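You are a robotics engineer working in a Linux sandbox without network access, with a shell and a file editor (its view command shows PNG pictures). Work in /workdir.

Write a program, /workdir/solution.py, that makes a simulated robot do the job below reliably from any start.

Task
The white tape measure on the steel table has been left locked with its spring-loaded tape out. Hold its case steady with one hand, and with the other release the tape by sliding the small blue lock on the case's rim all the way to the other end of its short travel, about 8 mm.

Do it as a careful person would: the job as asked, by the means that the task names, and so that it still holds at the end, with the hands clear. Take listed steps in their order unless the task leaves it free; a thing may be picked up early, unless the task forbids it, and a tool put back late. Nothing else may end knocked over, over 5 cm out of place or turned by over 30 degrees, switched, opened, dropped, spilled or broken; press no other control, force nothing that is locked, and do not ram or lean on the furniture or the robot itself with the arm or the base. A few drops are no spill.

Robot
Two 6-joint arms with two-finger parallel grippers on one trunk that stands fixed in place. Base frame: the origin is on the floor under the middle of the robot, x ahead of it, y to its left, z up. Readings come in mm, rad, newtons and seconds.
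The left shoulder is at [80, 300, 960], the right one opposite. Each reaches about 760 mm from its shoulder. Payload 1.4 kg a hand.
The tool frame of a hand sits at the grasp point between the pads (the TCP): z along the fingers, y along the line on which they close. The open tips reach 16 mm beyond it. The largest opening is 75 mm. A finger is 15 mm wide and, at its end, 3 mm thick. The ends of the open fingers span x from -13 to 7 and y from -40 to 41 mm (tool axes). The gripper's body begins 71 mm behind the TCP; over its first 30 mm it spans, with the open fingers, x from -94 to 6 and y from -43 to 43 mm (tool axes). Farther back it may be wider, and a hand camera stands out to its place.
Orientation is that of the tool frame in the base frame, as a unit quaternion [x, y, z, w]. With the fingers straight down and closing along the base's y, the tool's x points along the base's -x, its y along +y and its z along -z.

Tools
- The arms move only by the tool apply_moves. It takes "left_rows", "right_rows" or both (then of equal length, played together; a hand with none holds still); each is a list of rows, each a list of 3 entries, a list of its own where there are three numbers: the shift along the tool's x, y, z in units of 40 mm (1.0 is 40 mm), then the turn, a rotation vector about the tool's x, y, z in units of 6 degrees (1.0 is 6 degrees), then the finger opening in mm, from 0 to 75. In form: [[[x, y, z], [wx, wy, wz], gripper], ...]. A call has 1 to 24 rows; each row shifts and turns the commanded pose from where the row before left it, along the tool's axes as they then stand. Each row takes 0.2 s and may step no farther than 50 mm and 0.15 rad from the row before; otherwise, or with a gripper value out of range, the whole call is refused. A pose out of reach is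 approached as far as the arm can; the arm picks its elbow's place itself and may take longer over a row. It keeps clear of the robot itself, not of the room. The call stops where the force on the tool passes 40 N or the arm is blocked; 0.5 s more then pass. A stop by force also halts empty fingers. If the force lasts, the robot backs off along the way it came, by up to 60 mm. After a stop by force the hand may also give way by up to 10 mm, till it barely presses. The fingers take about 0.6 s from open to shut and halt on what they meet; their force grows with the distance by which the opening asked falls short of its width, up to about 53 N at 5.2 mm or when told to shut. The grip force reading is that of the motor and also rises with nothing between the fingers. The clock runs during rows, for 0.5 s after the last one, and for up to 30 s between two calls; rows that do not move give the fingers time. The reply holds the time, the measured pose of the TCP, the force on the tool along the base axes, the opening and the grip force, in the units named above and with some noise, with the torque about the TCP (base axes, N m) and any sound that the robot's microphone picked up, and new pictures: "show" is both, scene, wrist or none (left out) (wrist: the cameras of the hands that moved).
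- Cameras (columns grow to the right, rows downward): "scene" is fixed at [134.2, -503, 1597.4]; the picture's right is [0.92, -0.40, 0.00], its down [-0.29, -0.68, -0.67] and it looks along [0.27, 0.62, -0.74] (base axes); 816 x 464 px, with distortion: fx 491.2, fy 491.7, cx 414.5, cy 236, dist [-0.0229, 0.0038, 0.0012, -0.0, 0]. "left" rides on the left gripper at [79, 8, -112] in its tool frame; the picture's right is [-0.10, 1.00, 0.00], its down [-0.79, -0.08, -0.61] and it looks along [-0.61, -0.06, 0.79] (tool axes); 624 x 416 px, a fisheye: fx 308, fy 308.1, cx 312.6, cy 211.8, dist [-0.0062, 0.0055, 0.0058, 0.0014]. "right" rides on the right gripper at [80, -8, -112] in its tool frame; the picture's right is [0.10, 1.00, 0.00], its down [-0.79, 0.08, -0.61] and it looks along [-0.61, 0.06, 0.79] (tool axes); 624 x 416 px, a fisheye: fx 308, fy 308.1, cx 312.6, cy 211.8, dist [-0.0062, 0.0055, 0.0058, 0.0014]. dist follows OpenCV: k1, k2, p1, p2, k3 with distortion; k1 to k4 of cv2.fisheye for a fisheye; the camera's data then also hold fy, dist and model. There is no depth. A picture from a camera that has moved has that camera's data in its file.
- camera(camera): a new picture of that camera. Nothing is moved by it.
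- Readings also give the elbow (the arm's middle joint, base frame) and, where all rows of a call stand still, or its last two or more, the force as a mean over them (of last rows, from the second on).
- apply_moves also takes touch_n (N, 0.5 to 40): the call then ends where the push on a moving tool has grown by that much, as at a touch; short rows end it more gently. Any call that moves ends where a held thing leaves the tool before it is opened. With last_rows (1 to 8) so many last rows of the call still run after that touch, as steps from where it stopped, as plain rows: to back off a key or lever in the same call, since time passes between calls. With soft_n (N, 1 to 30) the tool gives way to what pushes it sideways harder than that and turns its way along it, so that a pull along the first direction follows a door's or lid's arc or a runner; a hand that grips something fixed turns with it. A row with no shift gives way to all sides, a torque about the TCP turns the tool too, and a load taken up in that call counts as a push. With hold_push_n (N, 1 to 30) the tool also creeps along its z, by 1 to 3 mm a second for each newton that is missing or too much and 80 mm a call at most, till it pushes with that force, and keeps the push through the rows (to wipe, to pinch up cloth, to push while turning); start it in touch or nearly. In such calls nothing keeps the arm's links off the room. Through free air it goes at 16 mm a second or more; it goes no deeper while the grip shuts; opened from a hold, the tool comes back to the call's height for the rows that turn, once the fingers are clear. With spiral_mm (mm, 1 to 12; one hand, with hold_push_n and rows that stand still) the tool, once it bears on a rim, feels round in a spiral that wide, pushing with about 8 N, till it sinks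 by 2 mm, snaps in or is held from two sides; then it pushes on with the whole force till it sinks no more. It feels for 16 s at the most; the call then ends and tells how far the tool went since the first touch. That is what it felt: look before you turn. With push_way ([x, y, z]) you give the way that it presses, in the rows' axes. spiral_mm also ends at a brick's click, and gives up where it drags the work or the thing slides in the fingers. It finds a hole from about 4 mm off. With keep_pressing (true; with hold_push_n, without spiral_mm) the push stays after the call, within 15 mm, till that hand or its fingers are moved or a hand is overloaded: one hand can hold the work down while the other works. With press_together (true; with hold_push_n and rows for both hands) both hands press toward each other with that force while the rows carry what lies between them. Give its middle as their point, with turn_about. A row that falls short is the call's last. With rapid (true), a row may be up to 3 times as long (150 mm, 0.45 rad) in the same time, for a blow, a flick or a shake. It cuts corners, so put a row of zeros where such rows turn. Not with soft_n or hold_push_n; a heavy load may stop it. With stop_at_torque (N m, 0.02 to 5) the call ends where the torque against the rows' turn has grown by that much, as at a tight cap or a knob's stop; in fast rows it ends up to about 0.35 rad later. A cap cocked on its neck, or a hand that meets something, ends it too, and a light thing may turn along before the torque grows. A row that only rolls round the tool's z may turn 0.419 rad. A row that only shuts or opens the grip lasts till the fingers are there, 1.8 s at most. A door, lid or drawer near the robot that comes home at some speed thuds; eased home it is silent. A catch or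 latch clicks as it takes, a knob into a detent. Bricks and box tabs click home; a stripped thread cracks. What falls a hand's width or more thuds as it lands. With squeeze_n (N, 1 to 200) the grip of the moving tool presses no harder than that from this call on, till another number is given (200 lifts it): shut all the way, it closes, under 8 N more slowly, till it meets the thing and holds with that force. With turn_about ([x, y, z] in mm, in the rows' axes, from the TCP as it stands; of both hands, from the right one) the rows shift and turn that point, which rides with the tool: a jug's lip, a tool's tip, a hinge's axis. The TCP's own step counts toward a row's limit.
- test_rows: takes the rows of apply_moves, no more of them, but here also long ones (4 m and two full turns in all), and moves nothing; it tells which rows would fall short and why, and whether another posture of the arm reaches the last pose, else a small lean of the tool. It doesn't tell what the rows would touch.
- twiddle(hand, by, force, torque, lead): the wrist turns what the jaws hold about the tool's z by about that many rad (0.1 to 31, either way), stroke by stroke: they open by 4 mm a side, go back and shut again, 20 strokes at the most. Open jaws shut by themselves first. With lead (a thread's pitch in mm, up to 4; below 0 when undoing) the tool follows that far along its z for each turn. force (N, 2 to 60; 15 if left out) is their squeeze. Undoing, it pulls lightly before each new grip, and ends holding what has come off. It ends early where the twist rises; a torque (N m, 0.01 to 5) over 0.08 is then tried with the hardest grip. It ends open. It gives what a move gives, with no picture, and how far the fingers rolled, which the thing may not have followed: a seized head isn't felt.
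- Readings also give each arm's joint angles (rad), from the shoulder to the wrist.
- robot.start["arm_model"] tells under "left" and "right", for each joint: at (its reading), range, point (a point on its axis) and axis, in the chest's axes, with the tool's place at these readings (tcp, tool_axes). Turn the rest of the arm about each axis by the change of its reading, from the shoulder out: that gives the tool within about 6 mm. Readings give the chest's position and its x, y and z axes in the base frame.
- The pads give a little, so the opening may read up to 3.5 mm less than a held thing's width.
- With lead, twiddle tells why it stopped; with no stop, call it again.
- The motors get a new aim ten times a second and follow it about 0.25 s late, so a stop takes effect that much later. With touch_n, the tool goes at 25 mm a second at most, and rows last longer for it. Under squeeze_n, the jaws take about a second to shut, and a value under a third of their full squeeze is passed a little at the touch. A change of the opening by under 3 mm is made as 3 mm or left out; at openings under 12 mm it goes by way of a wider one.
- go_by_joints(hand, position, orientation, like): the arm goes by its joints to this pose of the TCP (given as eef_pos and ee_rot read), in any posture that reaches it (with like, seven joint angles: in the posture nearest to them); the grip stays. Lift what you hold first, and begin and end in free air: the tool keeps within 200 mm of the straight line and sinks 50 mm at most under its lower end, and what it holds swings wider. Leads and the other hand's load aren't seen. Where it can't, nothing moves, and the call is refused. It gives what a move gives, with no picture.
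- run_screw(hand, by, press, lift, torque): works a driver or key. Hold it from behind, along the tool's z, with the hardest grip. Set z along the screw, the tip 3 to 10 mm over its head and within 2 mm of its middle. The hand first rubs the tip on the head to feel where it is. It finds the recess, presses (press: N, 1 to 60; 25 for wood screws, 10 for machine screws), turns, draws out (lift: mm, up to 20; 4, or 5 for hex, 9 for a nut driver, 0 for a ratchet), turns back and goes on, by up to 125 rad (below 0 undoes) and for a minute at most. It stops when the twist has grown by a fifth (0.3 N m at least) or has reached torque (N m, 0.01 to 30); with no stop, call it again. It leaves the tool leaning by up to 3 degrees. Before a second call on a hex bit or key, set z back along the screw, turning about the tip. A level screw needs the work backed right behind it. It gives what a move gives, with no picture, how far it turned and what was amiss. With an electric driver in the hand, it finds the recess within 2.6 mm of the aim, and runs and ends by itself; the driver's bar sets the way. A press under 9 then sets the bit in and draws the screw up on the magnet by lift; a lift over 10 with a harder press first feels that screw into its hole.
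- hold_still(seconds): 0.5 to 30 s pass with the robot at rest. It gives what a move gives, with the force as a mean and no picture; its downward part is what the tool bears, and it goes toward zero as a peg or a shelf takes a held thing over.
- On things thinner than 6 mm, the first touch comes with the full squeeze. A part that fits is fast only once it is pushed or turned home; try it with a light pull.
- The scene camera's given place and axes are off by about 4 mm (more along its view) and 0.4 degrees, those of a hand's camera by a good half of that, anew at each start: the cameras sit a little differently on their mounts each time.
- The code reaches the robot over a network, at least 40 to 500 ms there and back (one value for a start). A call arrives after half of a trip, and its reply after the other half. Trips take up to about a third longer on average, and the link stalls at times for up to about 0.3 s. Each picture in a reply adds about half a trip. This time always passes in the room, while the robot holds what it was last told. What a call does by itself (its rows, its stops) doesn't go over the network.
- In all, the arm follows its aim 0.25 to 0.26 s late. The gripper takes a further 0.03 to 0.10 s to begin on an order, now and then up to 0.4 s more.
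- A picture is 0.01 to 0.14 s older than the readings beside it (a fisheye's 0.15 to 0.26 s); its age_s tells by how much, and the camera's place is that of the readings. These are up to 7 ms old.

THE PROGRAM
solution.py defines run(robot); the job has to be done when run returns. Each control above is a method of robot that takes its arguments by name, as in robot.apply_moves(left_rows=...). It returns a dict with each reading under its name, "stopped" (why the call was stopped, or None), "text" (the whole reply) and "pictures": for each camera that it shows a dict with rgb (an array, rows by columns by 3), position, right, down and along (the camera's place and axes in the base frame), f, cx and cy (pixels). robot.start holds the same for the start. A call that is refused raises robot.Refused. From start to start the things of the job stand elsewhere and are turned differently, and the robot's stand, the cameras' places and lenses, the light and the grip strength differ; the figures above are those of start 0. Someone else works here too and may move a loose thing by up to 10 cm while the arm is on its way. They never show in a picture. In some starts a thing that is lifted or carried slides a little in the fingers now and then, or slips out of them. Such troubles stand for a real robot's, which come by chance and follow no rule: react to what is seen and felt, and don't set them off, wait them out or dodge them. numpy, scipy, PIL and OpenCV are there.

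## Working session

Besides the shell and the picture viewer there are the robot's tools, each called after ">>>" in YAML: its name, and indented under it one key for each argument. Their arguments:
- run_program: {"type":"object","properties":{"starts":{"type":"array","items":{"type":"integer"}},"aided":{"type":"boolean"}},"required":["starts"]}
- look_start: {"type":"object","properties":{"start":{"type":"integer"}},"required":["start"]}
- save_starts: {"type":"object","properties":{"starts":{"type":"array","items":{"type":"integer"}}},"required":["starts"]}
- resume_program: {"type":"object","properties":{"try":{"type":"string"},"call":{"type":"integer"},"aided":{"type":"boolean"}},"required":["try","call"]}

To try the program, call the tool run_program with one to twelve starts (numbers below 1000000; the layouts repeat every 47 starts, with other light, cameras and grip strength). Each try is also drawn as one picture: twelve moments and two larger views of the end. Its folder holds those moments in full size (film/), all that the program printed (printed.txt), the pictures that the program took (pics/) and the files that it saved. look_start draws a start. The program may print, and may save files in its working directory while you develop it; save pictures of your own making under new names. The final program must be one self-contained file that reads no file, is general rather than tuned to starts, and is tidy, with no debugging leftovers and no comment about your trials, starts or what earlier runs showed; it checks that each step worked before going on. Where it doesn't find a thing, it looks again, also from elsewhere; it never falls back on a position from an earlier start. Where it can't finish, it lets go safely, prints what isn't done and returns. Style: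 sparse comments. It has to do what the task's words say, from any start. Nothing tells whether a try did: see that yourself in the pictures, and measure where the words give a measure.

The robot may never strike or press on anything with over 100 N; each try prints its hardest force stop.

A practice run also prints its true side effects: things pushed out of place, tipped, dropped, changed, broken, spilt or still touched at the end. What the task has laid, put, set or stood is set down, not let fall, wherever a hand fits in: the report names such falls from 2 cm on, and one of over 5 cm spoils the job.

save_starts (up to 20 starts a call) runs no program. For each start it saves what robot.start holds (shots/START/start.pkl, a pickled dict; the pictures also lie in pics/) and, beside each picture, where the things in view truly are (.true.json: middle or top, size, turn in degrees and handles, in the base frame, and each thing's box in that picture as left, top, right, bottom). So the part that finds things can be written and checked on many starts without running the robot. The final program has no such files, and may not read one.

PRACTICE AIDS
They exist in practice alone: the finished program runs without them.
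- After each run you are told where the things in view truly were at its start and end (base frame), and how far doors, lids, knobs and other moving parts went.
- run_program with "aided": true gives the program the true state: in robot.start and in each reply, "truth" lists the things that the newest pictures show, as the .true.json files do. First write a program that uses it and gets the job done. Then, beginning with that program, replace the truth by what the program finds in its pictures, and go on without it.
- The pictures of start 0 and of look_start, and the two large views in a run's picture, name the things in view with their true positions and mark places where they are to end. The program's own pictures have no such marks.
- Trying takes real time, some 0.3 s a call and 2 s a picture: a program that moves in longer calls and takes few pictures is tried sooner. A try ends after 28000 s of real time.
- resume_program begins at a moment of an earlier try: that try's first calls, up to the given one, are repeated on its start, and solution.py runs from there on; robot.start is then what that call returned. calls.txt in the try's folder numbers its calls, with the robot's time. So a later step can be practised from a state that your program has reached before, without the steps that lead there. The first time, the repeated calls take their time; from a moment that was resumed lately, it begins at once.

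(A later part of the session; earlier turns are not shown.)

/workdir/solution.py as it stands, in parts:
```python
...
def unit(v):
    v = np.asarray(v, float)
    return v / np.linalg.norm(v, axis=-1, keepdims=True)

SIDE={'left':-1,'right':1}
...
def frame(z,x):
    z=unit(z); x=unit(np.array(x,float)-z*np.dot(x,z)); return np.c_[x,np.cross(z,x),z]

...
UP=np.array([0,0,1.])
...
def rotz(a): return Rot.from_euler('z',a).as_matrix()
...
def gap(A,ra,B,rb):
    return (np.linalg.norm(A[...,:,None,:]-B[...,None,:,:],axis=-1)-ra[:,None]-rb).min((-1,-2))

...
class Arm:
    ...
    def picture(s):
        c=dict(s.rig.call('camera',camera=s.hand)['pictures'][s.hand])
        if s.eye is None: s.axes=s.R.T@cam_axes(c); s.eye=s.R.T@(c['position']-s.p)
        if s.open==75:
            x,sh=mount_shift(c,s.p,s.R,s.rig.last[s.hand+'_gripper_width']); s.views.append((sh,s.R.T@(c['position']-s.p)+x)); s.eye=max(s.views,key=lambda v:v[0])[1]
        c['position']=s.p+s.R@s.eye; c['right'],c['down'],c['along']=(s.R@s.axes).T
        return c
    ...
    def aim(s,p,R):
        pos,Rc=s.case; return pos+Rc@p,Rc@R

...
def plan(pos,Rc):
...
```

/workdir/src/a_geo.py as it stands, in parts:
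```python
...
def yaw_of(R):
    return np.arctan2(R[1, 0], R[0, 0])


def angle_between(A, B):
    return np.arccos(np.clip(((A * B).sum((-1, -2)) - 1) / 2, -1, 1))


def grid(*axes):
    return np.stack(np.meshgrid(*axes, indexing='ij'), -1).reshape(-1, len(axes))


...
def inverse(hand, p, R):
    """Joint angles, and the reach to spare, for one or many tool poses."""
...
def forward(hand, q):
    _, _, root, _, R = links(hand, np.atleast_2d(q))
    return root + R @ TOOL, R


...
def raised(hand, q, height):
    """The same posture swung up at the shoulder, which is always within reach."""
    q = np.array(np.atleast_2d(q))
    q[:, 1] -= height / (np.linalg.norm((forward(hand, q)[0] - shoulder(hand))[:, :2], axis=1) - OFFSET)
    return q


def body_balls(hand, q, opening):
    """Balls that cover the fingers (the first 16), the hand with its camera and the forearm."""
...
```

```bash
cd /workdir && cat > src/b_vis.py <<'E'


# Seeing

class View:
    """A picture with its camera's place and axes in the base frame."""

    def __init__(self, picture):
        self.lens = picture
        self.rgb = picture['rgb'].astype(np.float32)
        self.eye = np.array(picture['position'], float)
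        u, _, v = np.linalg.svd(np.c_[picture['right'], picture['down'], picture['along']])
        self.axes = u @ v

    def pixel(self, points):
        x, y, z = np.moveaxis((points - self.eye) @ self.axes, -1, 0)
        lens, k = self.lens, self.lens['dist']
        if lens['model'] == 'fisheye':
            r = np.hypot(x, y) + 1e-9
            t = np.arctan2(r, z)
            s = t * np.polyval([*k[3::-1], 1], t * t) / r
            u, v = x * s, y * s
        else:
            x, y = x / np.maximum(z, 1), y / np.maximum(z, 1)
            r2 = np.minimum(x * x + y * y, 3)
            s = np.polyval([k[4], k[1], k[0], 1], r2)
            u = x * s + 2 * k[2] * x * y + k[3] * (r2 + 2 * x * x)
            v = y * s + 2 * k[3] * x * y + k[2] * (r2 + 2 * y * y)
        return np.stack([u * lens['f'] + lens['cx'], v * lens['fy'] + lens['cy']], -1)

    def across(self, points, tangents, sides):
        """Pixels of edge points, the edges' direction there and their normals toward the given sides."""
        uv = self.pixel(points)
        along = unit(self.pixel(points + .3 * tangents) - uv)
        normal = along[:, ::-1] * [-1, 1]
        return uv, along, normal * np.sign(((self.pixel(points + .3 * sides) - uv) * normal).sum(1))[:, None]


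def sample(image, uv):
    uv = np.clip(uv, -9, 9999).astype(np.float32)
    return cv2.remap(image, uv[..., 0], uv[..., 1], cv2.INTER_CUBIC)


def open_finger_edges(opening):
    rows = []
    for s in (-1, 1):
        y = s * (opening / 2 + .285)
        rows += [(6.3, y + s * (2.72 + .178 * d), 16 - d, 0, s * .178, -1, 0, s, 0) for d in np.linspace(1.5, 26, 14)]
        rows += [(-6 - .91 * d, y + s * .033 * d, 16 - d, -.91, 0, -1, 0, -s, 0) for d in np.linspace(2, 26, 14)]
        rows += [(x, y, 16, 1, 0, 0, 0, -s, 0) for x in np.linspace(-4, 4.3, 5)]
        rows += [(6.3, y + s * t, 16, 0, 1, 0, 0, 0, 1) for t in (.95, 1.35, 1.75)]
    return np.split(np.array(rows), 3, axis=1)


def mount_error(view, p, R, opening):
    """How far a hand's camera sits from its stated place, found from the open fingers, and how surely."""
    points, tangents, sides = (v @ R.T for v in open_finger_edges(opening))
    points = points + p
    grey = cv2.GaussianBlur(view.rgb.mean(2), (0, 0), .7)
    normal = view.across(points, tangents, sides)[2]
    shifts = grid(np.arange(-8, 8.1, .5), np.arange(-8, 8.1, .5), np.arange(-10, 10.1, 1)) @ view.axes.T
    uv = view.pixel(points - shifts[:, None])
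    step = np.log((sample(grey, uv + normal) + 15) / (sample(grey, uv - normal) + 15))
    shift = shifts[np.clip(np.maximum(step, -.4 * step), 0, .25).mean(1).argmax()]
    s = np.arange(-2.5, 2.51, .25)
    for _ in range(3):
        uv = view.pixel(points - shift)
        profile = sample(grey, uv[:, None] + normal[:, None] * s[:, None])
        slope = abs(profile[:, 4:] - profile[:, :-4])
        peak = np.maximum(slope - .6 * slope.max(1, keepdims=True), 0)
        offset = peak @ s[2:-2] / (peak.sum(1) + 1e-6)
        good = (slope.argmax(1) % (len(s) - 5) > 0) & (slope.max(1) > 3)
        J = np.stack([((view.pixel(points - shift - .01 * e) - uv) * normal).sum(1) / .01 for e in np.eye(3)], 1)
        weight = good / (1 + (offset / .6) ** 2) ** 2
        shift = shift + np.linalg.solve(J.T @ (J * weight[:, None]) + .01 * np.eye(3), J.T @ (weight * offset))
    return R.T @ shift, (good & (abs(offset) < .7)).mean()


def rim_points():
    points, normals = [], []
    middles = [sign * (HALF[:2] - r) for sign, r in CORNERS]
    for i, (on_corner, on_side) in enumerate(((16, 10), (12, 11), (12, 18), (3, 14))):
        j = (i + 1) % 4
        a = (i + np.r_[(np.arange(on_corner) + .5) / on_corner, np.ones(on_side)]) * np.pi / 2
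        t = np.r_[np.zeros(on_corner), (np.arange(on_side) + .5) / on_side][:, None]
        n = np.c_[np.cos(a), np.sin(a)]
        points.append((middles[i] + CORNERS[i][1] * n) * (1 - t) + (middles[j] + CORNERS[j][1] * n) * t)
        normals.append(n)
    return (np.pad(np.vstack(v), ((0, 0), (0, 1))) for v in (points, normals))


RIM, RIM_NORMAL = rim_points()
WHITE_POINTS = grid(np.linspace(-28, 28, 9), (-28, -22, -16, 17, 22, 27), [HALF[2]])
ON_LABEL, ON_OUTLINE, ON_BAND = range(3)


def case_edges(eye):
    """Edge points seen from eye, their tangents, the way to their darker side, their kind and if they show."""
    parts = []
    for out, count in (((1, 0), 10), ((-1, 0), 10), ((0, 1), 20), ((0, -1), 20)):
        label, out = np.r_[LABEL, 0], np.array([*out, 0.])
        along = np.cross(UP, out)
        points = HALF[2] * UP + out * label + np.linspace(-1, 1, count)[:, None] * along * (label - 1.5)
        parts.append((points, along + 0 * points, -out + 0 * points, [ON_LABEL] * count, [True] * count))
    along = np.cross(UP, RIM_NORMAL)
    core = RIM - (FILLET + .5) * RIM_NORMAL + (HALF[2] - FILLET) * UP
    sight = unit(eye - core)
    facing = (sight * RIM_NORMAL).sum(1)
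    out = unit(RIM_NORMAL * sight[:, 2:] - UP * facing[:, None])
    parts.append((core + FILLET * out, along, out, [ON_OUTLINE] * len(RIM), facing < -.05))
    for height, inset in ((9.2, 1.), (-7.75, .25)):
        points = RIM + height * UP - inset * RIM_NORMAL
        facing = (unit(eye - points) * RIM_NORMAL).sum(1)
        parts.append((points, along, -np.sign(height) * UP + 0 * points, [ON_BAND] * len(RIM), facing > .2))
    return [np.concatenate(x) for x in zip(*parts)]


def placed_edges(view, p, R):
    points, tangents, sides, kind, shows = case_edges(R.T @ (view.eye - p))
    return p + points @ R.T, tangents @ R.T, sides @ R.T, kind, shows


def trace_edges(view, p, R, reach):
    """Where the case's edges lie in the picture, within reach pixels of where this pose puts them."""
    points, tangents, sides, kind, shows = placed_edges(view, p, R)
    uv, along, normal = view.across(points, tangents, sides)
    s = np.arange(-reach - 3, reach + 3.01, .5)
    line = uv[:, None] + normal[:, None] * s[:, None]
    profile = sum(sample(view.rgb, line + k * along[:, None]) for k in (-1, 0, 1)) / 3
    white = np.percentile(sample(view.rgb, view.pixel(p + WHITE_POINTS @ R.T)[None])[0], 80, axis=0) + 1
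    profile = np.maximum(profile / white, .01)
    level = (profile * np.array([[1, 0, 0], [1 / 3] * 3, [0, 0, 1]])[kind][:, None]).sum(-1)
    drop, s = (level[:, :-2] - level[:, 2:])[:, 5:-5], s[6:-6]
    light, dark = profile[:, 2:-10], profile[:, 10:-2]
    tint = dark[..., 2] / dark[..., 0]
    plain = abs(np.log(light[..., 2] / light[..., 0])) < .25
    fitting = np.choose(kind[:, None], [plain & (light.min(-1) > .35) & (tint > 1.25),
                                        plain & (light.min(-1) > .45),
                                        (tint < .87) & (dark.mean(-1) < .75)])
    score = np.where(fitting, drop, 0) * (1 - .3 * (s / (reach + 1)) ** 2)
    row, i = np.arange(len(uv)), np.clip(score.argmax(1), 1, len(s) - 2)
    a, b, c = drop[row, i - 1], drop[row, i], drop[row, i + 1]
    offset = s[i] + .5 * np.clip(.5 * (a - c) / np.minimum(a - 2 * b + c, -1e-6), -1, 1)
    shows = shows & (uv > 3).all(1) & (uv < np.array(view.rgb.shape[1::-1]) - 4).all(1)
    return uv + normal * offset[:, None], normal, kind, shows & (score[row, i] > .03) & (b >= a) & (b >= c)


def fit_case(view, p, R, tilt=4., height=12., reaches=(8, 6, 4, 3, 2, 2)):
    """Refine the case's pose on its edges; tilt (degrees) and height (mm) tell how far these may be off."""
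    start_height, glow = p[2], .2

    def moved(x):
        return p + R @ x[3:6], R @ Rot.from_rotvec(x[:3]).as_matrix()

    def misfit(x):
        p1, R1 = moved(x)
        edge = ((uv - view.pixel(placed_edges(view, p1, R1)[0])) * normal).sum(1) - (glow + x[6]) * (kind != ON_BAND)
        return np.r_[edge[good], np.degrees(R1[:2, 2]) / tilt, (p1[2] - start_height) / height, (glow + x[6] - .2) / .4]

    for reach in reaches:
        uv, normal, kind, good = trace_edges(view, p, R, reach)
        if good.sum() < 20:
            return SimpleNamespace(p=p, R=R, edges=0, label=0)
        x, steps = np.zeros(7), np.array([1e-4] * 3 + [1e-2] * 4)
        error = misfit(x)
        J = np.stack([(misfit(d) - error) / h for d, h in zip(np.diag(steps), steps)], 1)
        for scale in np.maximum(.35 * reach * np.array([2, 2, 2, 1, 1, 1, 1, 1]), .5):
            rest = (error + J @ x)[:-4]
            weight = np.r_[np.where(kind[good] == ON_LABEL, 4, 2) / (1 + (rest / scale) ** 2) ** 2, 1, 1, 1, 1]
            x = -np.linalg.solve(J.T @ (J * weight[:, None]) + 1e-6 * np.eye(7), J.T @ (weight * error))
        (p, R), glow = moved(x), glow + x[6]
    matched = kind[good][abs(misfit(np.zeros(7))[:-4]) < .9]
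    return SimpleNamespace(p=p, R=R, edges=len(matched), label=int((matched == ON_LABEL).sum()))


def search_case(view, p, R, half, turns, count=1):
    """Likely poses within half mm of this one in the plane of its top, turned by one of turns."""
    mm, border = 1.5, 40
    axis = np.arange(-half - border * mm, half + border * mm, mm)
    plane = grid(axis, axis, [HALF[2]]).reshape(len(axis), len(axis), 3)
    red = cv2.GaussianBlur(sample(view.rgb[..., 0], view.pixel(p + plane @ R.T)), (0, 0), 1.)
    slopes = np.array([cv2.Sobel(red, cv2.CV_32F, 0, 1), cv2.Sobel(red, cv2.CV_32F, 1, 0)]) / 8
    slopes /= np.sqrt((slopes ** 2).sum(0) + (.06 * red + 3) ** 2)
    points, _, sides, kind, _ = case_edges(1e4 * UP)
    weight = np.array([1.5, 1, 0])[kind]
    scores = np.zeros((len(turns), *red.shape), np.float32)
    for score, turn in zip(scores, turns):
        cells = tuple(np.round(points @ rotz(turn).T / mm).astype(int).T[:2] + border)
        for slope, side in zip(slopes, rotz(turn) @ sides.T):
            kernel = np.zeros((2 * border + 1,) * 2, np.float32)
            np.add.at(kernel, cells, -side * weight / weight.sum())
            score += cv2.filter2D(slope, -1, kernel)
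    scores, plane = scores[:, border:-border, border:-border], plane[border:-border, border:-border] * [1, 1, 0]
    found = []
    for _ in range(count):
        k, i, j = np.unravel_index(scores.argmax(), scores.shape)
        found.append(SimpleNamespace(p=p + R @ plane[i, j], R=R @ rotz(turns[k]), score=scores[k, i, j]))
        scores[:, max(i - 8, 0):i + 9, max(j - 8, 0):j + 9] = -1
    return found
E
cat > src/d_arm.py <<'E'


# Moving

class Setback(Exception):
    """A step did not work out; the hands let go and the job is begun again."""


class Arm:
    def __init__(self, robot, hand):
        self.robot, self.hand = robot, hand
        self.read(robot.start)
        self.aim, self.opening = (self.p, self.R), 75.
        self.drag = np.outer([-1, 1], FRICTION_LAG)
        self.home = raised(hand, self.q, 90)[0]
        stated = View(robot.start['pictures'][hand])
        self.camera_place, self.camera_axes = self.R.T @ (stated.eye - self.p), self.R.T @ stated.axes
        self.mounts = []
        self.case = None
        self.mounted(robot.start['pictures'][hand])

    def read(self, reply):
        self.p = np.array(reply[self.hand + '_eef_pos'], float)
        self.R = Rot.from_quat(reply[self.hand + '_ee_rot']).as_matrix()
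        self.width = reply[self.hand + '_gripper_width']
        self.q = inverse(self.hand, self.p, self.R)[0][0]

    def play(self, postures, step=25., still=1):
        """Lead the commanded pose through these postures, straight in joint space."""
        rows = []
        for goal in np.atleast_2d(postures):
            goal = np.clip(goal, np.maximum(JOINT_LOW + .02, [-9, -9, ELBOW_KINK + .06, -9, -9, -9]), JOINT_HIGH - .02)
            start = inverse(self.hand, *self.aim)[0][0]
            ps, Rs = forward(self.hand, np.linspace(start, goal, 21))
            length, turn = np.linalg.norm(np.diff(ps, axis=0), axis=1).max(), angle_between(Rs[1:], Rs[:-1]).max()
            count = int(20 * max(length / step, turn / .12)) + 1
            for p, R in zip(*forward(self.hand, np.linspace(start, goal, count + 1)[1:])):
                shift = self.aim[1].T @ (p - self.aim[0]) / 40
                turn = Rot.from_matrix(self.aim[1].T @ R).as_rotvec(degrees=True) / 6
                rows.append([shift.tolist(), turn.tolist(), self.opening])
                self.aim = p, R
        rows += [[[0, 0, 0], [0, 0, 0], self.opening]] * still
        for i in range(0, len(rows), 24):
            reply = self.robot.apply_moves(**{self.hand + '_rows': rows[i:i + 24]})
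            self.read(reply)
            if reply['stopped']:
                self.aim = self.p, self.R
                raise Setback(f"the {self.hand} arm was stopped: {reply['stopped']}")

    def lag(self):
        return inverse(self.hand, *self.aim)[0][0] - self.q

    def move(self, q, via=(), step=25., still=1):
        """Go to a posture, aiming past it by what each joint's friction holds back."""
        start = self.q
        rest = q - (via[-1] if len(via) else start)
        way = np.where(abs(rest) > .0015, np.sign(rest), 0)
        self.play([*via, q + np.choose((way + 1).astype(int), [self.drag[0], self.drag.mean(0), self.drag[1]])], step, still)
        for joint in np.flatnonzero((self.q - start) * way > .002):
            side = int(way[joint] > 0)
            self.drag[side, joint] += .6 * (np.clip(self.lag()[joint], -.025, .025) - self.drag[side, joint])

    def push(self, q, point, force, step=12.):
        """Stay at q and bear on a point (tool axes) with a force (case axes), through the joints' give."""
        ps, Rs = forward(self.hand, np.vstack([q, q + 1e-5 * np.eye(6)]))
        at = ps + Rs @ point
        torque = (at[1:] - at[0]) / 1e-2 @ (self.case.R @ force)
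        self.play(q + self.drag.mean(0) + torque / STIFFNESS, step, 2)

    def posture(self, p, R):
        return inverse(self.hand, self.case.p + self.case.R @ p, self.case.R @ R)[0][0]

    def on_case(self):
        return self.case.R.T @ (self.p - self.case.p), self.case.R.T @ self.R

    def mounted(self, picture):
        view = View(picture)
        view.eye, view.axes = self.p + self.R @ self.camera_place, self.R @ self.camera_axes
        if self.width > 73:
            self.mounts.append(mount_error(view, self.p, self.R, self.width))
        surest = max(share for _, share in self.mounts)
        view.eye = view.eye + self.R @ np.median([error for error, share in self.mounts if share > .85 * surest], 0)
        return view

    def view(self):
        return self.mounted(self.robot.camera(camera=self.hand)['pictures'][self.hand])

    def look(self, half=25, turn=12):
        """Find the case near where it was last seen; False if it isn't there."""
        self.seen = view = self.view()
        turns = np.radians(np.arange(-turn, turn + 1, 4))
        guesses = [self.case] + search_case(view, self.case.p, self.case.R, half, turns, 2)
        self.fit = fit = max((fit_case(view, g.p, g.R) for g in guesses), key=lambda f: f.edges + f.label)
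        if fit.edges < 45 or fit.label < 12:
            return False
        self.case = fit
        return True
E
cat > src/e_job.py <<'E'


# The job

HOVER = 70.
PRESS = 26.


class Job:
    def __init__(self, robot):
        self.robot = robot
        self.arms = {hand: Arm(robot, hand) for hand in SIDE}

    def other(self, arm):
        return next(a for a in self.arms.values() if a is not arm)

    def travel(self, arm, goal):
        """Move between two postures in free air, over the tape measure and round the other arm."""
        other = self.other(arm)
        obstacle = body_balls(other.hand, other.q, other.opening)
        t = np.linspace(0, 1, 41)[:, None]
        paths = []
        for aside, lift in grid((0, .15, .35), (0, .12, .25, .45)):
            path = arm.q + (goal - arm.q) * t - np.sin(np.pi * t) * [aside, lift, 0, 0, 0, 0]
            centres, radii = body_balls(arm.hand, path, arm.opening)
            room, low = gap((centres[:, None], radii), obstacle)[:, 0], (centres[..., 2] - radii).min(1)
            clear = min(room.min() - min(20, room[0], room[-1]), low.min() - min(TABLE_Z + 70, low[0], low[-1]))
            paths.append((min(clear + 2, 0) - aside - lift, path))
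        path = max(paths, key=lambda x: x[0])[1]
        arm.move(goal, path[5:-1:5], 35.)

    def survey(self):
        view = View(self.robot.camera(camera='scene')['pictures']['scene'])
        guess = search_case(view, np.array([560, 80, TABLE_Z + HALF[2]]), np.eye(3), 330, np.radians(np.arange(0, 360, 6)))[0]
        fit = fit_case(view, guess.p, guess.R, .3, .5, (3, 2, 2, 1.5))
        for arm in self.arms.values():
            arm.case = SimpleNamespace(p=fit.p, R=rotz(yaw_of(fit.R)))

    def hover(self, pose):
        arm = self.arms[pose.hand]
        self.travel(arm, raised(arm.hand, arm.posture(pose.p, pose.R), HOVER)[0])

    def must_see(self, arm):
        if not arm.look():
            raise Setback('lost')

    def choose(self):
        poses = plan({hand: arm.case for hand, arm in self.arms.items()})
        for pose in poses:
            self.hover(pose)
            arm = self.arms[pose.hand]
            if not arm.look(40) and not arm.look(130, 40):
                raise Setback('not seen')

        def near(role, hand, options):
            pose = poses[role == 'slide']
            return 3 * (hand != pose.hand) + 1.5 * angle_between(options['R'], pose.R)

        new = plan({hand: arm.case for hand, arm in self.arms.items()}, near)
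        for pose in new:
            self.hover(pose)
            self.must_see(self.arms[pose.hand])
        return new

    def hold(self, pose):
        arm = self.arms[pose.hand]
        arm.opening = float(pose.opening)
        for height in (28, 10, 3):
            arm.move(raised(arm.hand, arm.posture(pose.p, pose.R), height)[0], still=2)
            self.must_see(arm)
        point = pose.R.T @ (pose.point - pose.p)
        for force in (3, 9, 17, PRESS):
            p, _ = arm.on_case()
            arm.push(arm.posture(pose.p, pose.R), point, -force * UP)
            self.must_see(arm)

    def slide(self, pose):
        arm = self.arms[pose.hand]
        arm.opening = 0.
        self.must_see(arm)
        aside = 5 * pose.way + [0, 4, 0]
        for offset, height in ((aside, 32), (aside, 12), (aside, 0), (3 * pose.way + [0, 1, 0], 0), (2 * pose.way, 0)):
            arm.move(raised(arm.hand, arm.posture(pose.p + offset, pose.R), height)[0], step=15., still=3 if height > 30 else 1)
            self.must_see(arm)
        way = unit(pose.way + [0, .12, 0])
        way = way / way[0]
        gone = 0
        for force in (1, 2, 3, 4, 5, 6, 7, 8, 9, 10, 12, 14):
            gone = max(0, (pose.p - arm.on_case()[0]) @ pose.way / pose.way[0])
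            p = pose.p - [gone, 0, 0]
            arm.push(arm.posture(p, pose.R), pose.R.T @ ([26 - gone, 42, 6] - p), -force * way, 8.)
            self.must_see(arm)
            self.note(force=force, gone=(pose.p - arm.on_case()[0]) @ pose.way / pose.way[0], off=arm.on_case()[0] - pose.p)
            if gone > 6:
                break
        arm.push(arm.q, TIP, 0 * UP)
        self.must_see(arm)
        p = arm.on_case()[0] + aside
        for height in (0, 30):
            arm.move(raised(arm.hand, arm.posture(p, pose.R), height)[0], step=15.)
            self.must_see(arm)

    def let_go(self, order):
        for arm in order:
            arm.push(arm.q, TIP, 0 * UP)
            arm.move(raised(arm.hand, arm.q, 50)[0])
            arm.look()

    def run(self):
        for arm in self.arms.values():
            arm.move(arm.home)
            arm.view()
        self.survey()
        hold, slide = self.choose()
        self.note(hold=hold, slide=slide)
        try:
            self.hold(hold)
            self.slide(slide)
        except Setback as e:
            print(e)
        self.let_go([self.arms[slide.hand], self.arms[hold.hand]])


def run(robot):
    Job(robot).run()
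E
cat > dev.py <<'E'


import pickle, json
np.set_printoptions(precision=2, suppress=True, linewidth=220)
LOG = []
STATE = dict(truth=None, t=0, force={})
class Spy:
    def __init__(s, robot): s.robot = robot; s.start = robot.start; s.Refused = robot.Refused
    def __getattr__(s, name):
        def call(**kw):
            r = getattr(s.robot, name)(**kw)
            if r.get('truth'): STATE['truth'] = r['truth']
            if 't' in r: STATE['t'] = r['t']
            for h in SIDE:
                if h + '_contact_force' in r: STATE['force'][h] = np.array(r[h + '_contact_force'])
            if r.get('stopped'): print('  stopped:', r['stopped'])
            if name != 'camera':
                for l in r['text'].split('\n'):
                    if not l.startswith(('t:', 'left_', 'right_', 'chest', 'left joints', 'right joints')): print('  >', l[:200])
            return r
        return call
def _truth():
    return ' '.join(f"{x['centre'][:2]} {x['yaw']}" if 'yaw' in x else f"lock {x['now']}" for x in STATE['truth'] or [] if x['name'].endswith('measure') or 'lock' in x['name'])
_look = Arm.look
def look(s, *a, **k):
    prior = s.case
    ok = _look(s, *a, **k); f = s.fit
    import sys
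    tag = sys._getframe(1).f_code.co_name
    if tag == 'must_see': tag = sys._getframe(2).f_code.co_name
    p, R = s.on_case()
    print(len(LOG), '%.0fs' % STATE['t'], s.hand[0], tag, 'ok' if ok else 'FAIL', f.edges, f.label, 'case', f.p.round(1), '%.1f' % np.degrees(yaw_of(f.R)), 'tilt', np.degrees(f.R[:2, 2]).round(1), 'tip', (p + R @ TIP).round(1), 'F', (s.case.R.T @ STATE['force'].get(s.hand, UP)).round(0), _truth())
    v = s.seen
    LOG.append(dict(tag=tag, hand=s.hand, ok=ok, lens=v.lens, eye=v.eye, axes=v.axes, fit=(f.p, f.R), prior=(prior.p, prior.R), p=s.p, R=s.R, width=s.width, truth=STATE['truth']))
    return ok
Arm.look = look
def note(s, **kw):
    for k, v in kw.items():
        if isinstance(v, SimpleNamespace): print('   ', k, v.hand, {a: np.round(b, 2).tolist() for a, b in vars(v).items() if a not in ('hand', 'R')}, 'z', v.R[:, 2], 'x', v.R[:, 0])
    print('      ', *[f'{k}={np.round(v, 1) if not isinstance(v, str) else v}' for k, v in kw.items() if not isinstance(v, SimpleNamespace)])
Job.note = note
_init = Job.__init__
def init(s, robot):
    _init(s, robot); STATE['job'] = s
Job.__init__ = init
_run = run
def run(robot):
    try: _run(Spy(robot))
    finally:
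        for a in STATE['job'].arms.values(): print('mount', a.hand, [(e.round(1).tolist(), round(float(s), 2)) for e, s in a.mounts])
        pickle.dump(LOG, open('log.pkl', 'wb'))
E
cat > mk.sh <<'E'
#!/bin/bash
cd /workdir; if [ "$1" = final ]; then cat src/[a-e]_*.py > solution.py; else cat src/[a-e]_*.py dev.py > solution.py; fi; python3 -c "import solution"
E
chmod +x mk.sh && ./mk.sh && cat > t9.py <<'E'
import pickle,time,sys
for f in ('a_geo','b_vis'): exec(open(f'src/{f}.py').read())
np.set_printoptions(precision=2,suppress=True,linewidth=200)
L=pickle.load(open('runs/009_start15/log.pkl','rb'))
for i in (0,2,8,9,12,19):
    tag,h,c,f,p,R=L[i]; v=View(c); t0=time.time()
    g=search_case(v,f['pos']+[10,5,0],f['Rc'],25,np.radians(np.arange(-12,13,4)),2); t1=time.time()
    r=fit_case(v,g[0].p,g[0].R); print(tag,f['n'],r.edges,r.label,r.p-f['pos'],g[0].p-f['pos'],[x.score for x in g],t1-t0,time.time()-t1)
S=pickle.load(open('shots/15/start.pkl','rb'))
for h in SIDE:
    v=View(S['pictures'][h]); t0=time.time(); print(mount_error(v,np.array(S[h+'_eef_pos']),Rot.from_quat(S[h+'_ee_rot']).as_matrix(),S[h+'_gripper_width']),time.time()-t0)
t0=time.time(); print(search_case(View(S['pictures']['scene']),np.array([560,80,885.]),np.eye(3),330,np.radians(np.arange(0,360,6)))[0],time.time()-t0)
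E
python3 t9.py
```

```text
hover 151 149 60 [ 0.   -0.01 -0.  ] [-0.91  0.21  0.42] [np.float32(0.8976189), np.float32(0.35180172)] 0.02092599868774414 0.03038644790649414
3 100 117 58 [-0.05 -0.03  0.08] [ 0.31 -0.57  0.27] [np.float32(0.7214071), np.float32(0.27288526)] 0.015607118606567383 0.029532432556152344
press24 82 108 53 [-0.01  0.06  0.06] [ 0.3  -0.53  0.65] [np.float32(0.69167805), np.float32(0.26777864)] 0.01594066619873047 0.03079700469970703
hover 65 81 41 [ 0.38 -0.03 -0.66] [ 0.13 -0.25  0.03] [np.float32(0.550076), np.float32(0.32980603)] 0.01628279685974121 0.029598712921142578
in 77 93 40 [ 0.08  0.01 -0.11] [-1.09  0.61 -0.1 ] [np.float32(0.50212634), np.float32(0.35444778)] 0.015307903289794922 0.02910757064819336
push8 74 87 37 [ 0.14 -0.01 -0.18] [-1.09  0.6  -0.05] [np.float32(0.52611786), np.float32(0.36367947)] 0.01491689682006836 0.028917789459228516
(array([ 1.99,  2.04, -3.84]), np.float64(0.6388888888888888)) 0.22049856185913086
(array([-0.84, -0.09,  3.83]), np.float64(0.8888888888888888)) 0.10067033767700195
namespace(p=array([491. , -92.5, 885. ]), R=array([[ 0.5 , -0.87,  0.  ],
       [ 0.87,  0.5 ,  0.  ],
       [ 0.  ,  0.  ,  1.  ]]), score=np.float32(0.87199736)) 1.1759238243103027
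```

>>> run_program:
  starts: [2,5,0]
  aided: true

```text
start 2: the program ran to its end; ended at 38 s after 30 calls; force stops 0; side effects: none; picture: runs/010_start2/film.png
truly, at the start (base frame, mm): second tape measure middle [556.0, 23.0, 885.0], turned -63.0 degrees; second tape lock slider middle [600.0, 29.0, 885.0], slid to 8.0 (shut 0.0, open 8.0); second tape hook middle [576.0, -93.0, 885.0], slid to 90.5 (shut 0.0, open 275.0); second fourth tape length middle [548.0, -33.0, 885.0], slid to 35.5 (shut 0.0, open 220.0)
truly, at the end (base frame, mm): second tape measure middle [556.0, 23.0, 885.0], turned -63.0 degrees; second tape lock slider middle [600.0, 30.0, 885.0], slid to 8.0 (shut 0.0, open 8.0); second fourth tape length middle [548.0, -33.0, 885.0], slid to 35.4 (shut 0.0, open 220.0); second tape hook middle [576.0, -93.0, 885.0], slid to 90.4 (shut 0.0, open 275.0)
truly, parts that move: second tape lock slider slides from 0 (shut) to 8 (open) mm: 8 at the start, 8 to 8 on the way, 8 at the end; second tape hook slides from 0 (shut) to 275 (open) mm: 90.5 at the start, 90.4 to 90.5 on the way, 90.4 at the end; second fourth tape length slides from 0 (shut) to 220 (open) mm: 35.5 at the start, 35.4 to 35.5 on the way, 35.4 at the end
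tip [31.3 54.8 79.4] F [-9. -3. -2.] [556.0, 23.0] -63.0 lock 8.0
2 18s r choose ok 141 55 case [554.9  20.7 878.2] -62.4 tilt [3.1 0.5] tip [-4.8 -7.5 93.3] F [ -1. -10.  -1.] [556.0, 23.0] -63.0 lock 8.0
3 21s l choose ok 71 31 case [555.   21.6 884.2] -63.7 tilt [ 1.4 -0.4] tip [37.2 56.6 79.5] F [-5. -0.  1.] [556.0, 23.0] -63.0 lock 8.0
    hold right {'room': 25.79, 'cost': 1.62, 'p': [-0.81, -9.92, 34.21], 'q': [0.4, 0.9, 1.0, 0.68, 1.16, 1.1], 'point': [0.0, 0.0, 20.0], 'opening': 0.0} z [-0.34  0.56 -0.76] x [-0.86 -0.5   0.02]
    slide left {'cost': 2.24, 'p': [26.75, 44.74, 16.26], 'q': [0.32, 1.21, 0.44, 0.89, 1.14, 0.68], 'way': [0.62, 0.0, 0.79], 'lean': 0.04, 'opening': 0.0, 'point': [37.43, 46.12, 4.43]} z [ 0.67  0.09 -0.74] x [-0.15 -0.96 -0.25]
      
4 22s r hold ok 131 60 case [556.3  20.7 878.8] -62.2 tilt [3.3 0.4] tip [-5.6 -2.7 45.7] F [ 0. -5.  1.] [556.0, 23.0] -63.0 lock 8.0
5 24s r hold ok 97 38 case [558.   20.3 879.9] -62.0 tilt [3.6 0.1] tip [-7.5 -3.7 23.5] F [-1. -5. -2.] [556.0, 23.0] -63.0 lock 8.0
6 25s r hold ok 97 38 case [559.5  18.5 879.9] -62.5 tilt [3.3 0.4] tip [-8.2 -1.8 25.4] F [-1. -6. -0.] [556.0, 23.0] -63.0 lock 8.0
7 27s r hold ok 89 32 case [558.9  18.1 879.5] -62.4 tilt [3.6 0.5] tip [-7.8 -2.6 21. ] F [-1. -1.  2.] [556.0, 23.0] -63.0 lock 8.0
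8 29s r hold ok 88 33 case [557.7  17.5 877. ] -62.3 tilt [3.5 0.8] tip [-7.9 -2.6 20.9] F [-2. -8.  7.] [556.0, 23.0] -63.0 lock 8.0
  stopped: stopped in row 8 (right hand): the arm was blocked (hand on something outside); the commanded pose is now the measured one
  > stops so far: 1
  > stopped in row 8 (right hand): the arm was blocked (hand on something outside); the commanded pose is now the measured one
the right arm was stopped: stopped in row 8 (right hand): the arm was blocked (hand on something outside); the commanded pose is now the measured one
  > stops so far: 1
  > stops so far: 1
9 35s l let_go FAIL 32 0 case [556.4  22.8 883. ] -63.5 tilt [ 0.7 -0.1] tip [ 41.8  43.4 141.2] F [3. 3. 1.] [556.0, 23.0] -63.0 lock 8.0
  > stops so far: 1
  > stops so far: 1
10 38s r let_go ok 147 58 case [556.6  20.3 879.9] -62.3 tilt [2.9 0.3] tip [-4.9 -4.4 55.2] F [ 0. -2. -3.] [556.0, 23.0] -63.0 lock 8.0
mount left [([-0.7, 3.5, 0.9], 0.75), ([-0.7, 3.6, 0.8], 0.94), ([-0.7, 3.5, 0.9], 0.92), ([-0.6, 3.6, 0.5], 0.92), ([-0.7, 3.6, 0.7], 0.89)]
mount right [([2.5, -1.3, 0.2], 0.93), ([2.6, -1.3, 0.1], 0.82), ([2.5, -1.3, 0.3], 0.97), ([2.5, -1.3, 0.1], 0.96)]

start 5: the program ran to its end; ended at 46 s after 33 calls; force stops 0; side effects: none; picture: runs/010_start5/film.png
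truly, at the start (base frame, mm): second tape measure middle [621.0, 244.0, 885.0], turned -149.0 degrees; second tape lock slider middle [631.0, 201.0, 885.0], slid to 8.0 (shut 0.0, open 8.0); second tape hook middle [507.0, 215.0, 885.0], slid to 90.5 (shut 0.0, open 275.0); second fourth tape length middle [564.0, 248.0, 885.0], slid to 35.5 (shut 0.0, open 220.0)
truly, at the end (base frame, mm): second tape measure middle [622.0, 243.0, 885.0], turned -149.0 degrees; second tape lock slider middle [631.0, 200.0, 885.0], slid to 8.0 (shut 0.0, open 8.0); second first tape length middle [595.0, 266.0, 885.0], slid to -0.0 (shut 0.0, open 55.0); second fourth tape length middle [565.0, 248.0, 885.0], slid to 35.3 (shut 0.0, open 220.0); second tape hook middle [507.0, 215.0, 885.0], slid to 90.3 (shut 0.0, open 275.0)
truly, parts that move: second tape lock slider slides from 0 (shut) to 8 (open) mm: 8 at the start, 8 to 8 on the way, 8 at the end; second tape hook slides from 0 (shut) to 275 (open) mm: 90.5 at the start, 90.3 to 90.5 on the way, 90.3 at the end; second fourth tape length slides from 0 (shut) to 220 (open) mm: 35.5 at the start, 35.3 to 35.5 on the way, 35.3 at the end; second first tape length slides from 0 (shut) to 55 (open) mm: -0 at the start, -0 to -0 on the way, -0 at the end; second third tape length slides from 0 (shut) to 165 (open) mm: -0 at the start, -0 to -0 on the way, -0 at the end
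-149.0 lock 8.0
3 24s r choose ok 134 55 case [619.5 248.7 899.7] -148.9 tilt [ 0.5 -3.1] tip [22.8 43.8 62.5] F [-9. -2. -1.] [621.0, 244.0] -149.0 lock 8.0
    hold left {'room': 24.55, 'cost': 1.03, 'p': [-2.95, -13.93, 36.11], 'q': [-0.03, 0.78, 1.05, 0.73, 1.03, -0.73], 'point': [-4.0, -8.0, 20.0], 'opening': 40.0} z [-0.12  0.66 -0.74] x [ 0.13 -0.73 -0.67]
    slide right {'cost': 1.94, 'p': [41.96, 42.78, 7.64], 'q': [0.74, 1.19, 0.79, 0.07, 1.85, 1.66], 'way': [1.0, -0.04, 0.0], 'lean': 0.04, 'opening': 0.0, 'point': [27.89, 44.89, 0.31]} z [-0.88  0.13 -0.46] x [-0.09 -0.99 -0.11]
      
4 26s l hold ok 157 45 case [625.6 241.9 895.7] -148.6 tilt [-3.8 -0.5] tip [-11.   -2.6  51.1] F [ 7. -4. -1.] [621.0, 244.0] -149.0 lock 8.0
5 28s l hold ok 152 44 case [624.9 242.  895.3] -148.9 tilt [-3.9 -0.4] tip [-7.4 -3.  36.2] F [ 1. -1.  1.] [621.0, 244.0] -149.0 lock 8.0
6 30s l hold ok 148 40 case [625.  242.7 895.1] -148.6 tilt [-3.9 -0.3] tip [-6.  -2.8 32. ] F [ 0. -1.  2.] [621.0, 244.0] -149.0 lock 8.0
7 32s l hold ok 125 28 case [624.2 243.5 894.2] -148.4 tilt [-3.8 -0.4] tip [-4.2 -3.8 24.9] F [-1. -0.  4.] [621.0, 244.0] -149.0 lock 8.0
8 34s l hold ok 121 28 case [623.8 244.6 891.8] -148.3 tilt [-3.6 -0.8] tip [-4.1 -3.8 24.9] F [-1.  1.  7.] [621.0, 244.0] -149.0 lock 8.0
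9 36s l hold ok 124 28 case [621.5 245.  887.8] -148.2 tilt [-3.  -0.8] tip [-4.1 -3.9 24.8] F [ 0. -1. 16.] [621.0, 244.0] -149.0 lock 8.0
  stopped: stopped in row 8 (left hand): the arm was blocked (hand on something outside); the commanded pose is now the measured one
  > stops so far: 1
  > stopped in row 8 (left hand): the arm was blocked (hand on something outside); the commanded pose is now the measured one
the left arm was stopped: stopped in row 8 (left hand): the arm was blocked (hand on something outside); the commanded pose is now the measured one
  > stops so far: 1
  > stops so far: 1
10 42s r let_go ok 89 25 case [622.5 247.2 899.5] -149.5 tilt [ 0.4 -2.5] tip [ 22.4  42.4 101. ] F [-1.  0. -0.] [622.0, 243.0] -149.0 lock 8.0
  > stops so far: 1
  > stops so far: 1
11 46s l let_go ok 150 42 case [626.9 241.4 897.1] -148.9 tilt [-3.8 -0.4] tip [-5.2 -7.1 56.7] F [-1. -0. -2.] [622.0, 243.0] -149.0 lock 8.0
mount left [([-0.4, 1.0, 6.0], 0.9), ([-0.5, 1.0, 6.3], 0.99), ([-0.5, 1.0, 6.4], 1.0), ([-0.5, 0.9, 6.2], 0.97)]
mount right [([-0.6, 0.9, 1.7], 0.97), ([-0.2, 1.1, 1.4], 0.72), ([-0.6, 0.9, 1.7], 0.99), ([-0.6, 0.9, 1.7], 0.99), ([-0.6, 0.9, 1.9], 0.79)]

start 0: the program ran to its end; ended at 99 s after 65 calls; force stops 0; side effects: second tape measure was pushed out of place; picture: runs/010_start0/film.png
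truly, at the start (base frame, mm): second tape measure middle [493.0, 166.0, 885.0], turned 120.0 degrees; second tape lock slider middle [450.0, 157.0, 885.0], slid to 8.0 (shut 0.0, open 8.0); second tape hook middle [467.0, 281.0, 885.0], slid to 90.5 (shut 0.0, open 275.0); second fourth tape length middle [498.0, 222.0, 885.0], slid to 35.5 (shut 0.0, open 220.0)
truly, at the end (base frame, mm): second tape measure middle [537.0, 143.0, 885.0], turned 179.0 degrees; second tape lock slider middle [524.0, 102.0, 885.0], slid to 6.9 (shut 0.0, open 8.0); second fourth tape length middle [491.0, 176.0, 885.0], slid to 35.3 (shut 0.0, open 220.0); second tape hook middle [425.0, 179.0, 885.0], slid to 90.3 (shut 0.0, open 275.0)
truly, parts that move: second tape lock slider slides from 0 (shut) to 8 (open) mm: 8 at the start, 6.9 to 8 on the way, 6.9 at the end; second tape hook slides from 0 (shut) to 275 (open) mm: 90.5 at the start, 90.3 to 90.5 on the way, 90.3 at the end; second fourth tape length slides from 0 (shut) to 220 (open) mm: 35.5 at the start, 35.3 to 35.5 on the way, 35.3 at the end
lt [-1.6 -1.8] tip [35.5 43.   2.3] F [-3.  6. -1.] [493.0, 166.0] 120.0 lock 8.0
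16 59s r slide ok 132 58 case [490.2 174.4 899.6] 120.4 tilt [-1.7 -1.8] tip [35.8 39.9  6.2] F [-3.  6. -1.] [493.0, 166.0] 120.0 lock 8.0
17 62s r slide ok 128 58 case [490.9 173.5 900.4] 121.2 tilt [-1.8 -1.7] tip [33.9 40.2 -0.1] F [ 3. -5. -0.] [493.0, 166.0] 121.0 lock 8.0
       force=1 gone=-0.8 off=[ 1.3 -0.7 -3.7]
18 64s r slide ok 136 59 case [492.9 170.8 900.3] 124.4 tilt [-1.7 -1.6] tip [33.5 39.9 -1. ] F [ 4. -6.  1.] [495.0, 164.0] 124.0 lock 8.0
       force=2 gone=-0.9 off=[ 1.6 -1.  -4.6]
19 67s r slide ok 130 52 case [498.9 165.7 900.4] 133.1 tilt [-1.7 -1.7] tip [33.3 38.6 -3.4] F [ 2. -3. -0.] [501.0, 158.0] 132.0 lock 7.8
       force=3 gone=-1.9 off=[ 2.9 -2.7 -6.9]
20 70s r slide ok 145 53 case [508.7 157.7 901.7] 146.8 tilt [-2.  -1.4] tip [32.8 38.8 -5. ] F [ 2. -5. -0.] [511.0, 151.0] 146.0 lock 7.4
       force=4 gone=-2.4 off=[ 3.6 -2.8 -8.5]
21 73s r slide ok 141 56 case [522.5 152.  902.6] 164.0 tilt [-2.6 -1.4] tip [32.4 40.5 -1.5] F [-0. -4. -0.] [524.0, 145.0] 163.0 lock 7.1
       force=5 gone=-3.4 off=[ 4.1 -1.3 -4.9]
22 76s r slide ok 139 58 case [535.9 150.4 901.9] -179.9 tilt [-2.9 -1.5] tip [19.4 45.8 18.1] F [ 3.  3. -1.] [537.0, 143.0] 179.0 lock 6.9
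       force=6 gone=6.3 off=[-8.4  4.2 14.3]
23 79s r slide ok 134 56 case [537.4 149.3 899.1] -180.0 tilt [-3.3 -1.4] tip [-14.6  54.7  22. ] F [ 7.  4. -0.] [537.0, 143.0] 179.0 lock 6.9
       force=7 gone=42.3 off=[-44.8  13.9  18.1]
24 82s r slide ok 136 56 case [536.6 150.3 899.2] -179.8 tilt [-3.2 -1.4] tip [-15.5  53.9  24.4] F [ 4.  1. -0.] [537.0, 143.0] 179.0 lock 6.9
25 84s r slide ok 147 54 case [537.4 150.1 897. ] -179.8 tilt [-3.  -1.6] tip [-4.2 68.6 17.6] F [15.  7. -1.] [537.0, 143.0] 179.0 lock 6.9
26 87s r slide ok 147 55 case [539.7 150.4 899.7] 180.0 tilt [-3.4 -1.6] tip [-5.5 66.8 41.5] F [-4. -2.  0.] [537.0, 143.0] 179.0 lock 6.9
27 91s r let_go ok 142 59 case [540.8 153.  900. ] -179.7 tilt [-3.3 -1.6] tip [-5.1 66.9 95.8] F [-3. -1.  1.] [537.0, 143.0] 179.0 lock 6.9
28 98s l let_go FAIL 26 0 case [472.3 177.5 888.6] 104.4 tilt [-0.1  0.2] tip [  0.1 -29.8 314.8] F [-2. -3. -1.] [537.0, 143.0] 179.0 lock 6.9
mount left [([-0.4, 1.9, -1.5], 0.76), ([-0.4, 1.9, -1.6], 0.92), ([-0.5, 1.8, -1.4], 0.89), ([-0.2, 2.0, -1.8], 0.61)]
mount right [([1.9, 1.2, 2.1], 0.93), ([2.0, 1.2, 2.1], 0.85), ([1.9, 1.1, 2.2], 0.99), ([1.9, 1.1, 2.2], 0.97), ([2.0, 1.0, 1.9], 0.78)]
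```

```bash
cd /workdir && cut -c1-250 runs/010_start0/printed.txt | head -32
```

```text
0 14s l choose ok 139 57 case [497.9 160.9 892.1] 117.6 tilt [-5.   1.1] tip [-2.9 -3.4 83.8] F [ 3.  6. -1.] [493.0, 166.0] 120.0 lock 8.0
1 22s r choose ok 131 59 case [489.8 178.7 899.8] 120.9 tilt [-1.7 -1.6] tip [ 9.4 37.1 63.3] F [-6.  7. -0.] [493.0, 166.0] 120.0 lock 8.0
2 27s l choose ok 104 42 case [498.8 160.5 892.3] 117.6 tilt [-5.3  1.2] tip [-4.9 -9.4 86.9] F [2. 2. 0.] [493.0, 166.0] 120.0 lock 8.0
3 31s r choose ok 134 58 case [488.3 179.7 901.4] 121.0 tilt [-2.  -1.7] tip [11.9 32.7 66.2] F [-1. -7.  0.] [493.0, 166.0] 120.0 lock 8.0
    hold left {'room': 23.04, 'cost': 0.53, 'p': [-1.85, -9.8, 36.86], 'q': [0.03, 0.8, 1.09, 1.27, 1.04, 1.36], 'point': [-4.0, -8.0, 20.0], 'opening': 40.0} z [-0.38  0.32 -0.87] x [-0.66  0.56  0.5 ]
    slide right {'cost': 0.31, 'p': [32.08, 51.71, 15.43], 'q': [1.06, 0.85, 1.14, 0.43, 1.88, -1.09], 'way': [0.99, 0.0, 0.14], 'lean': 0.2, 'opening': 0.0, 'point': [32.84, 40.94, 3.62]} z [ 0.05 -0.67 -0.74] x [-0.99  0.04 -0.1 ]
      
4 34s l hold ok 128 46 case [495.6 161.9 890.2] 117.7 tilt [-5.3  1.3] tip [-13.6 -13.6  52.8] F [ 3.  4. -1.] [493.0, 166.0] 120.0 lock 8.0
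5 36s l hold ok 120 46 case [493.9 162.6 889.6] 117.7 tilt [-5.4  1.6] tip [-12.3 -10.5  35.2] F [1. 2. 2.] [493.0, 166.0] 120.0 lock 8.0
  > left hand out of reach, approached as far as the arm can: row 1 (row 1: the arm would meet the other arm; short by 8.0 mm and 0.035 rad)
6 38s l hold ok 119 46 case [493.9 162.6 889.7] 117.7 tilt [-5.4  1.5] tip [-12.2 -10.4  35.1] F [1. 1. 1.] [493.0, 166.0] 120.0 lock 8.0
  > left hand out of reach, approached as far as the arm can: row 1 (row 1: the arm would meet the other arm; short by 12.0 mm and 0.052 rad)
7 40s l hold ok 120 47 case [493.9 162.5 889.6] 117.7 tilt [-5.3  1.6] tip [-12.2 -10.3  35. ] F [0. 0. 1.] [493.0, 166.0] 120.0 lock 8.0
  > left hand out of reach, approached as far as the arm can: row 1 (row 1: the arm would meet the other arm; short by 9.0 mm and 0.017 rad)
8 42s l hold ok 122 48 case [493.8 162.5 889.6] 117.7 tilt [-5.3  1.7] tip [-12.3 -10.2  34.8] F [0. 1. 2.] [493.0, 166.0] 120.0 lock 8.0
  > left hand out of reach, approached as far as the arm can: row 1 (row 1: the arm would meet the other arm; short by 9.0 mm and 0.017 rad)
9 44s l hold ok 120 46 case [493.9 162.6 889.7] 117.7 tilt [-5.4  1.6] tip [-12.3 -10.2  34.7] F [0. 2. 1.] [493.0, 166.0] 120.0 lock 8.0
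  > left hand out of reach, approached as far as the arm can: row 1 (row 1: the arm would meet the other arm; short by 11.0 mm and 0.035 rad)
10 46s l hold ok 119 46 case [493.7 162.8 889.8] 117.9 tilt [-5.4  1.6] tip [-12.3 -10.1  34.5] F [1. 2. 1.] [493.0, 166.0] 120.0 lock 8.0
11 46s r slide ok 54 32 case [504.5 158.  902.2] 118.9 tilt [-1.5 -2.5] tip [38.6 36.9 64.7] F [ 2. -4. -1.] [493.0, 166.0] 120.0 lock 8.0
12 50s r slide ok 128 59 case [491.8 174.5 900.1] 120.2 tilt [-2.  -1.9] tip [22.2 36.4 42.3] F [1. 1. 1.] [493.0, 166.0] 120.0 lock 8.0
13 53s r slide ok 124 60 case [488.4 177.  899.8] 120.7 tilt [-1.7 -1.8] tip [45.7 47.7 13.6] F [-5.  5. -1.] [493.0, 166.0] 120.0 lock 8.0
14 55s r slide ok 130 57 case [490.5 174.5 899.8] 120.3 tilt [-1.6 -1.8] tip [40.7 46.4  1.8] F [-2.  5. -1.] [493.0, 166.0] 120.0 lock 8.0
15 57s r slide ok 137 60 case [490.1 174.1 899.6] 120.3 tilt [-1.6 -1.8] tip [35.5 43.   2.3] F [-3.  6. -1.] [493.0, 166.0] 120.0 lock 8.0
16 59s r slide ok 132 58 case [490.2 174.4 899.6] 120.4 tilt [-1.7 -1.8] tip [35.8 39.9  6.2] F [-3.  6. -1.] [493.0, 166.0] 120.0 lock 8.0
17 62s r slide ok 128 58 case [490.9 173.5 900.4] 121.2 tilt [-1.8 -1.7] tip [33.9 40.2 -0.1] F [ 3. -5. -0.] [493.0, 166.0] 121.0 lock 8.0
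       force=1 gone=-0.8 off=[ 1.3 -0.7 -3.7]
18 64s r slide ok 136 59 case [492.9 170.8 900.3] 124.4 tilt [-1.7 -1.6] tip [33.5 39.9 -1. ] F [ 4. -6.  1.] [495.0, 164.0] 124.0 lock 8.0
       force=2 gone=-0.9 off=[ 1.6 -1.  -4.6]
19 67s r slide ok 130 52 case [498.9 165.7 900.4] 133.1 tilt [-1.7 -1.7] tip [33.3 38.6 -3.4] F [ 2. -3. -0.] [501.0, 158.0] 132.0 lock 7.8
       force=3 gone=-1.9 off=[ 2.9 -2.7 -6.9]
20 70s r slide ok 145 53 case [508.7 157.7 901.7] 146.8 tilt [-2.  -1.4] tip [32.8 38.8 -5. ] F [ 2. -5. -0.] [511.0, 151.0] 146.0 lock 7.4
```

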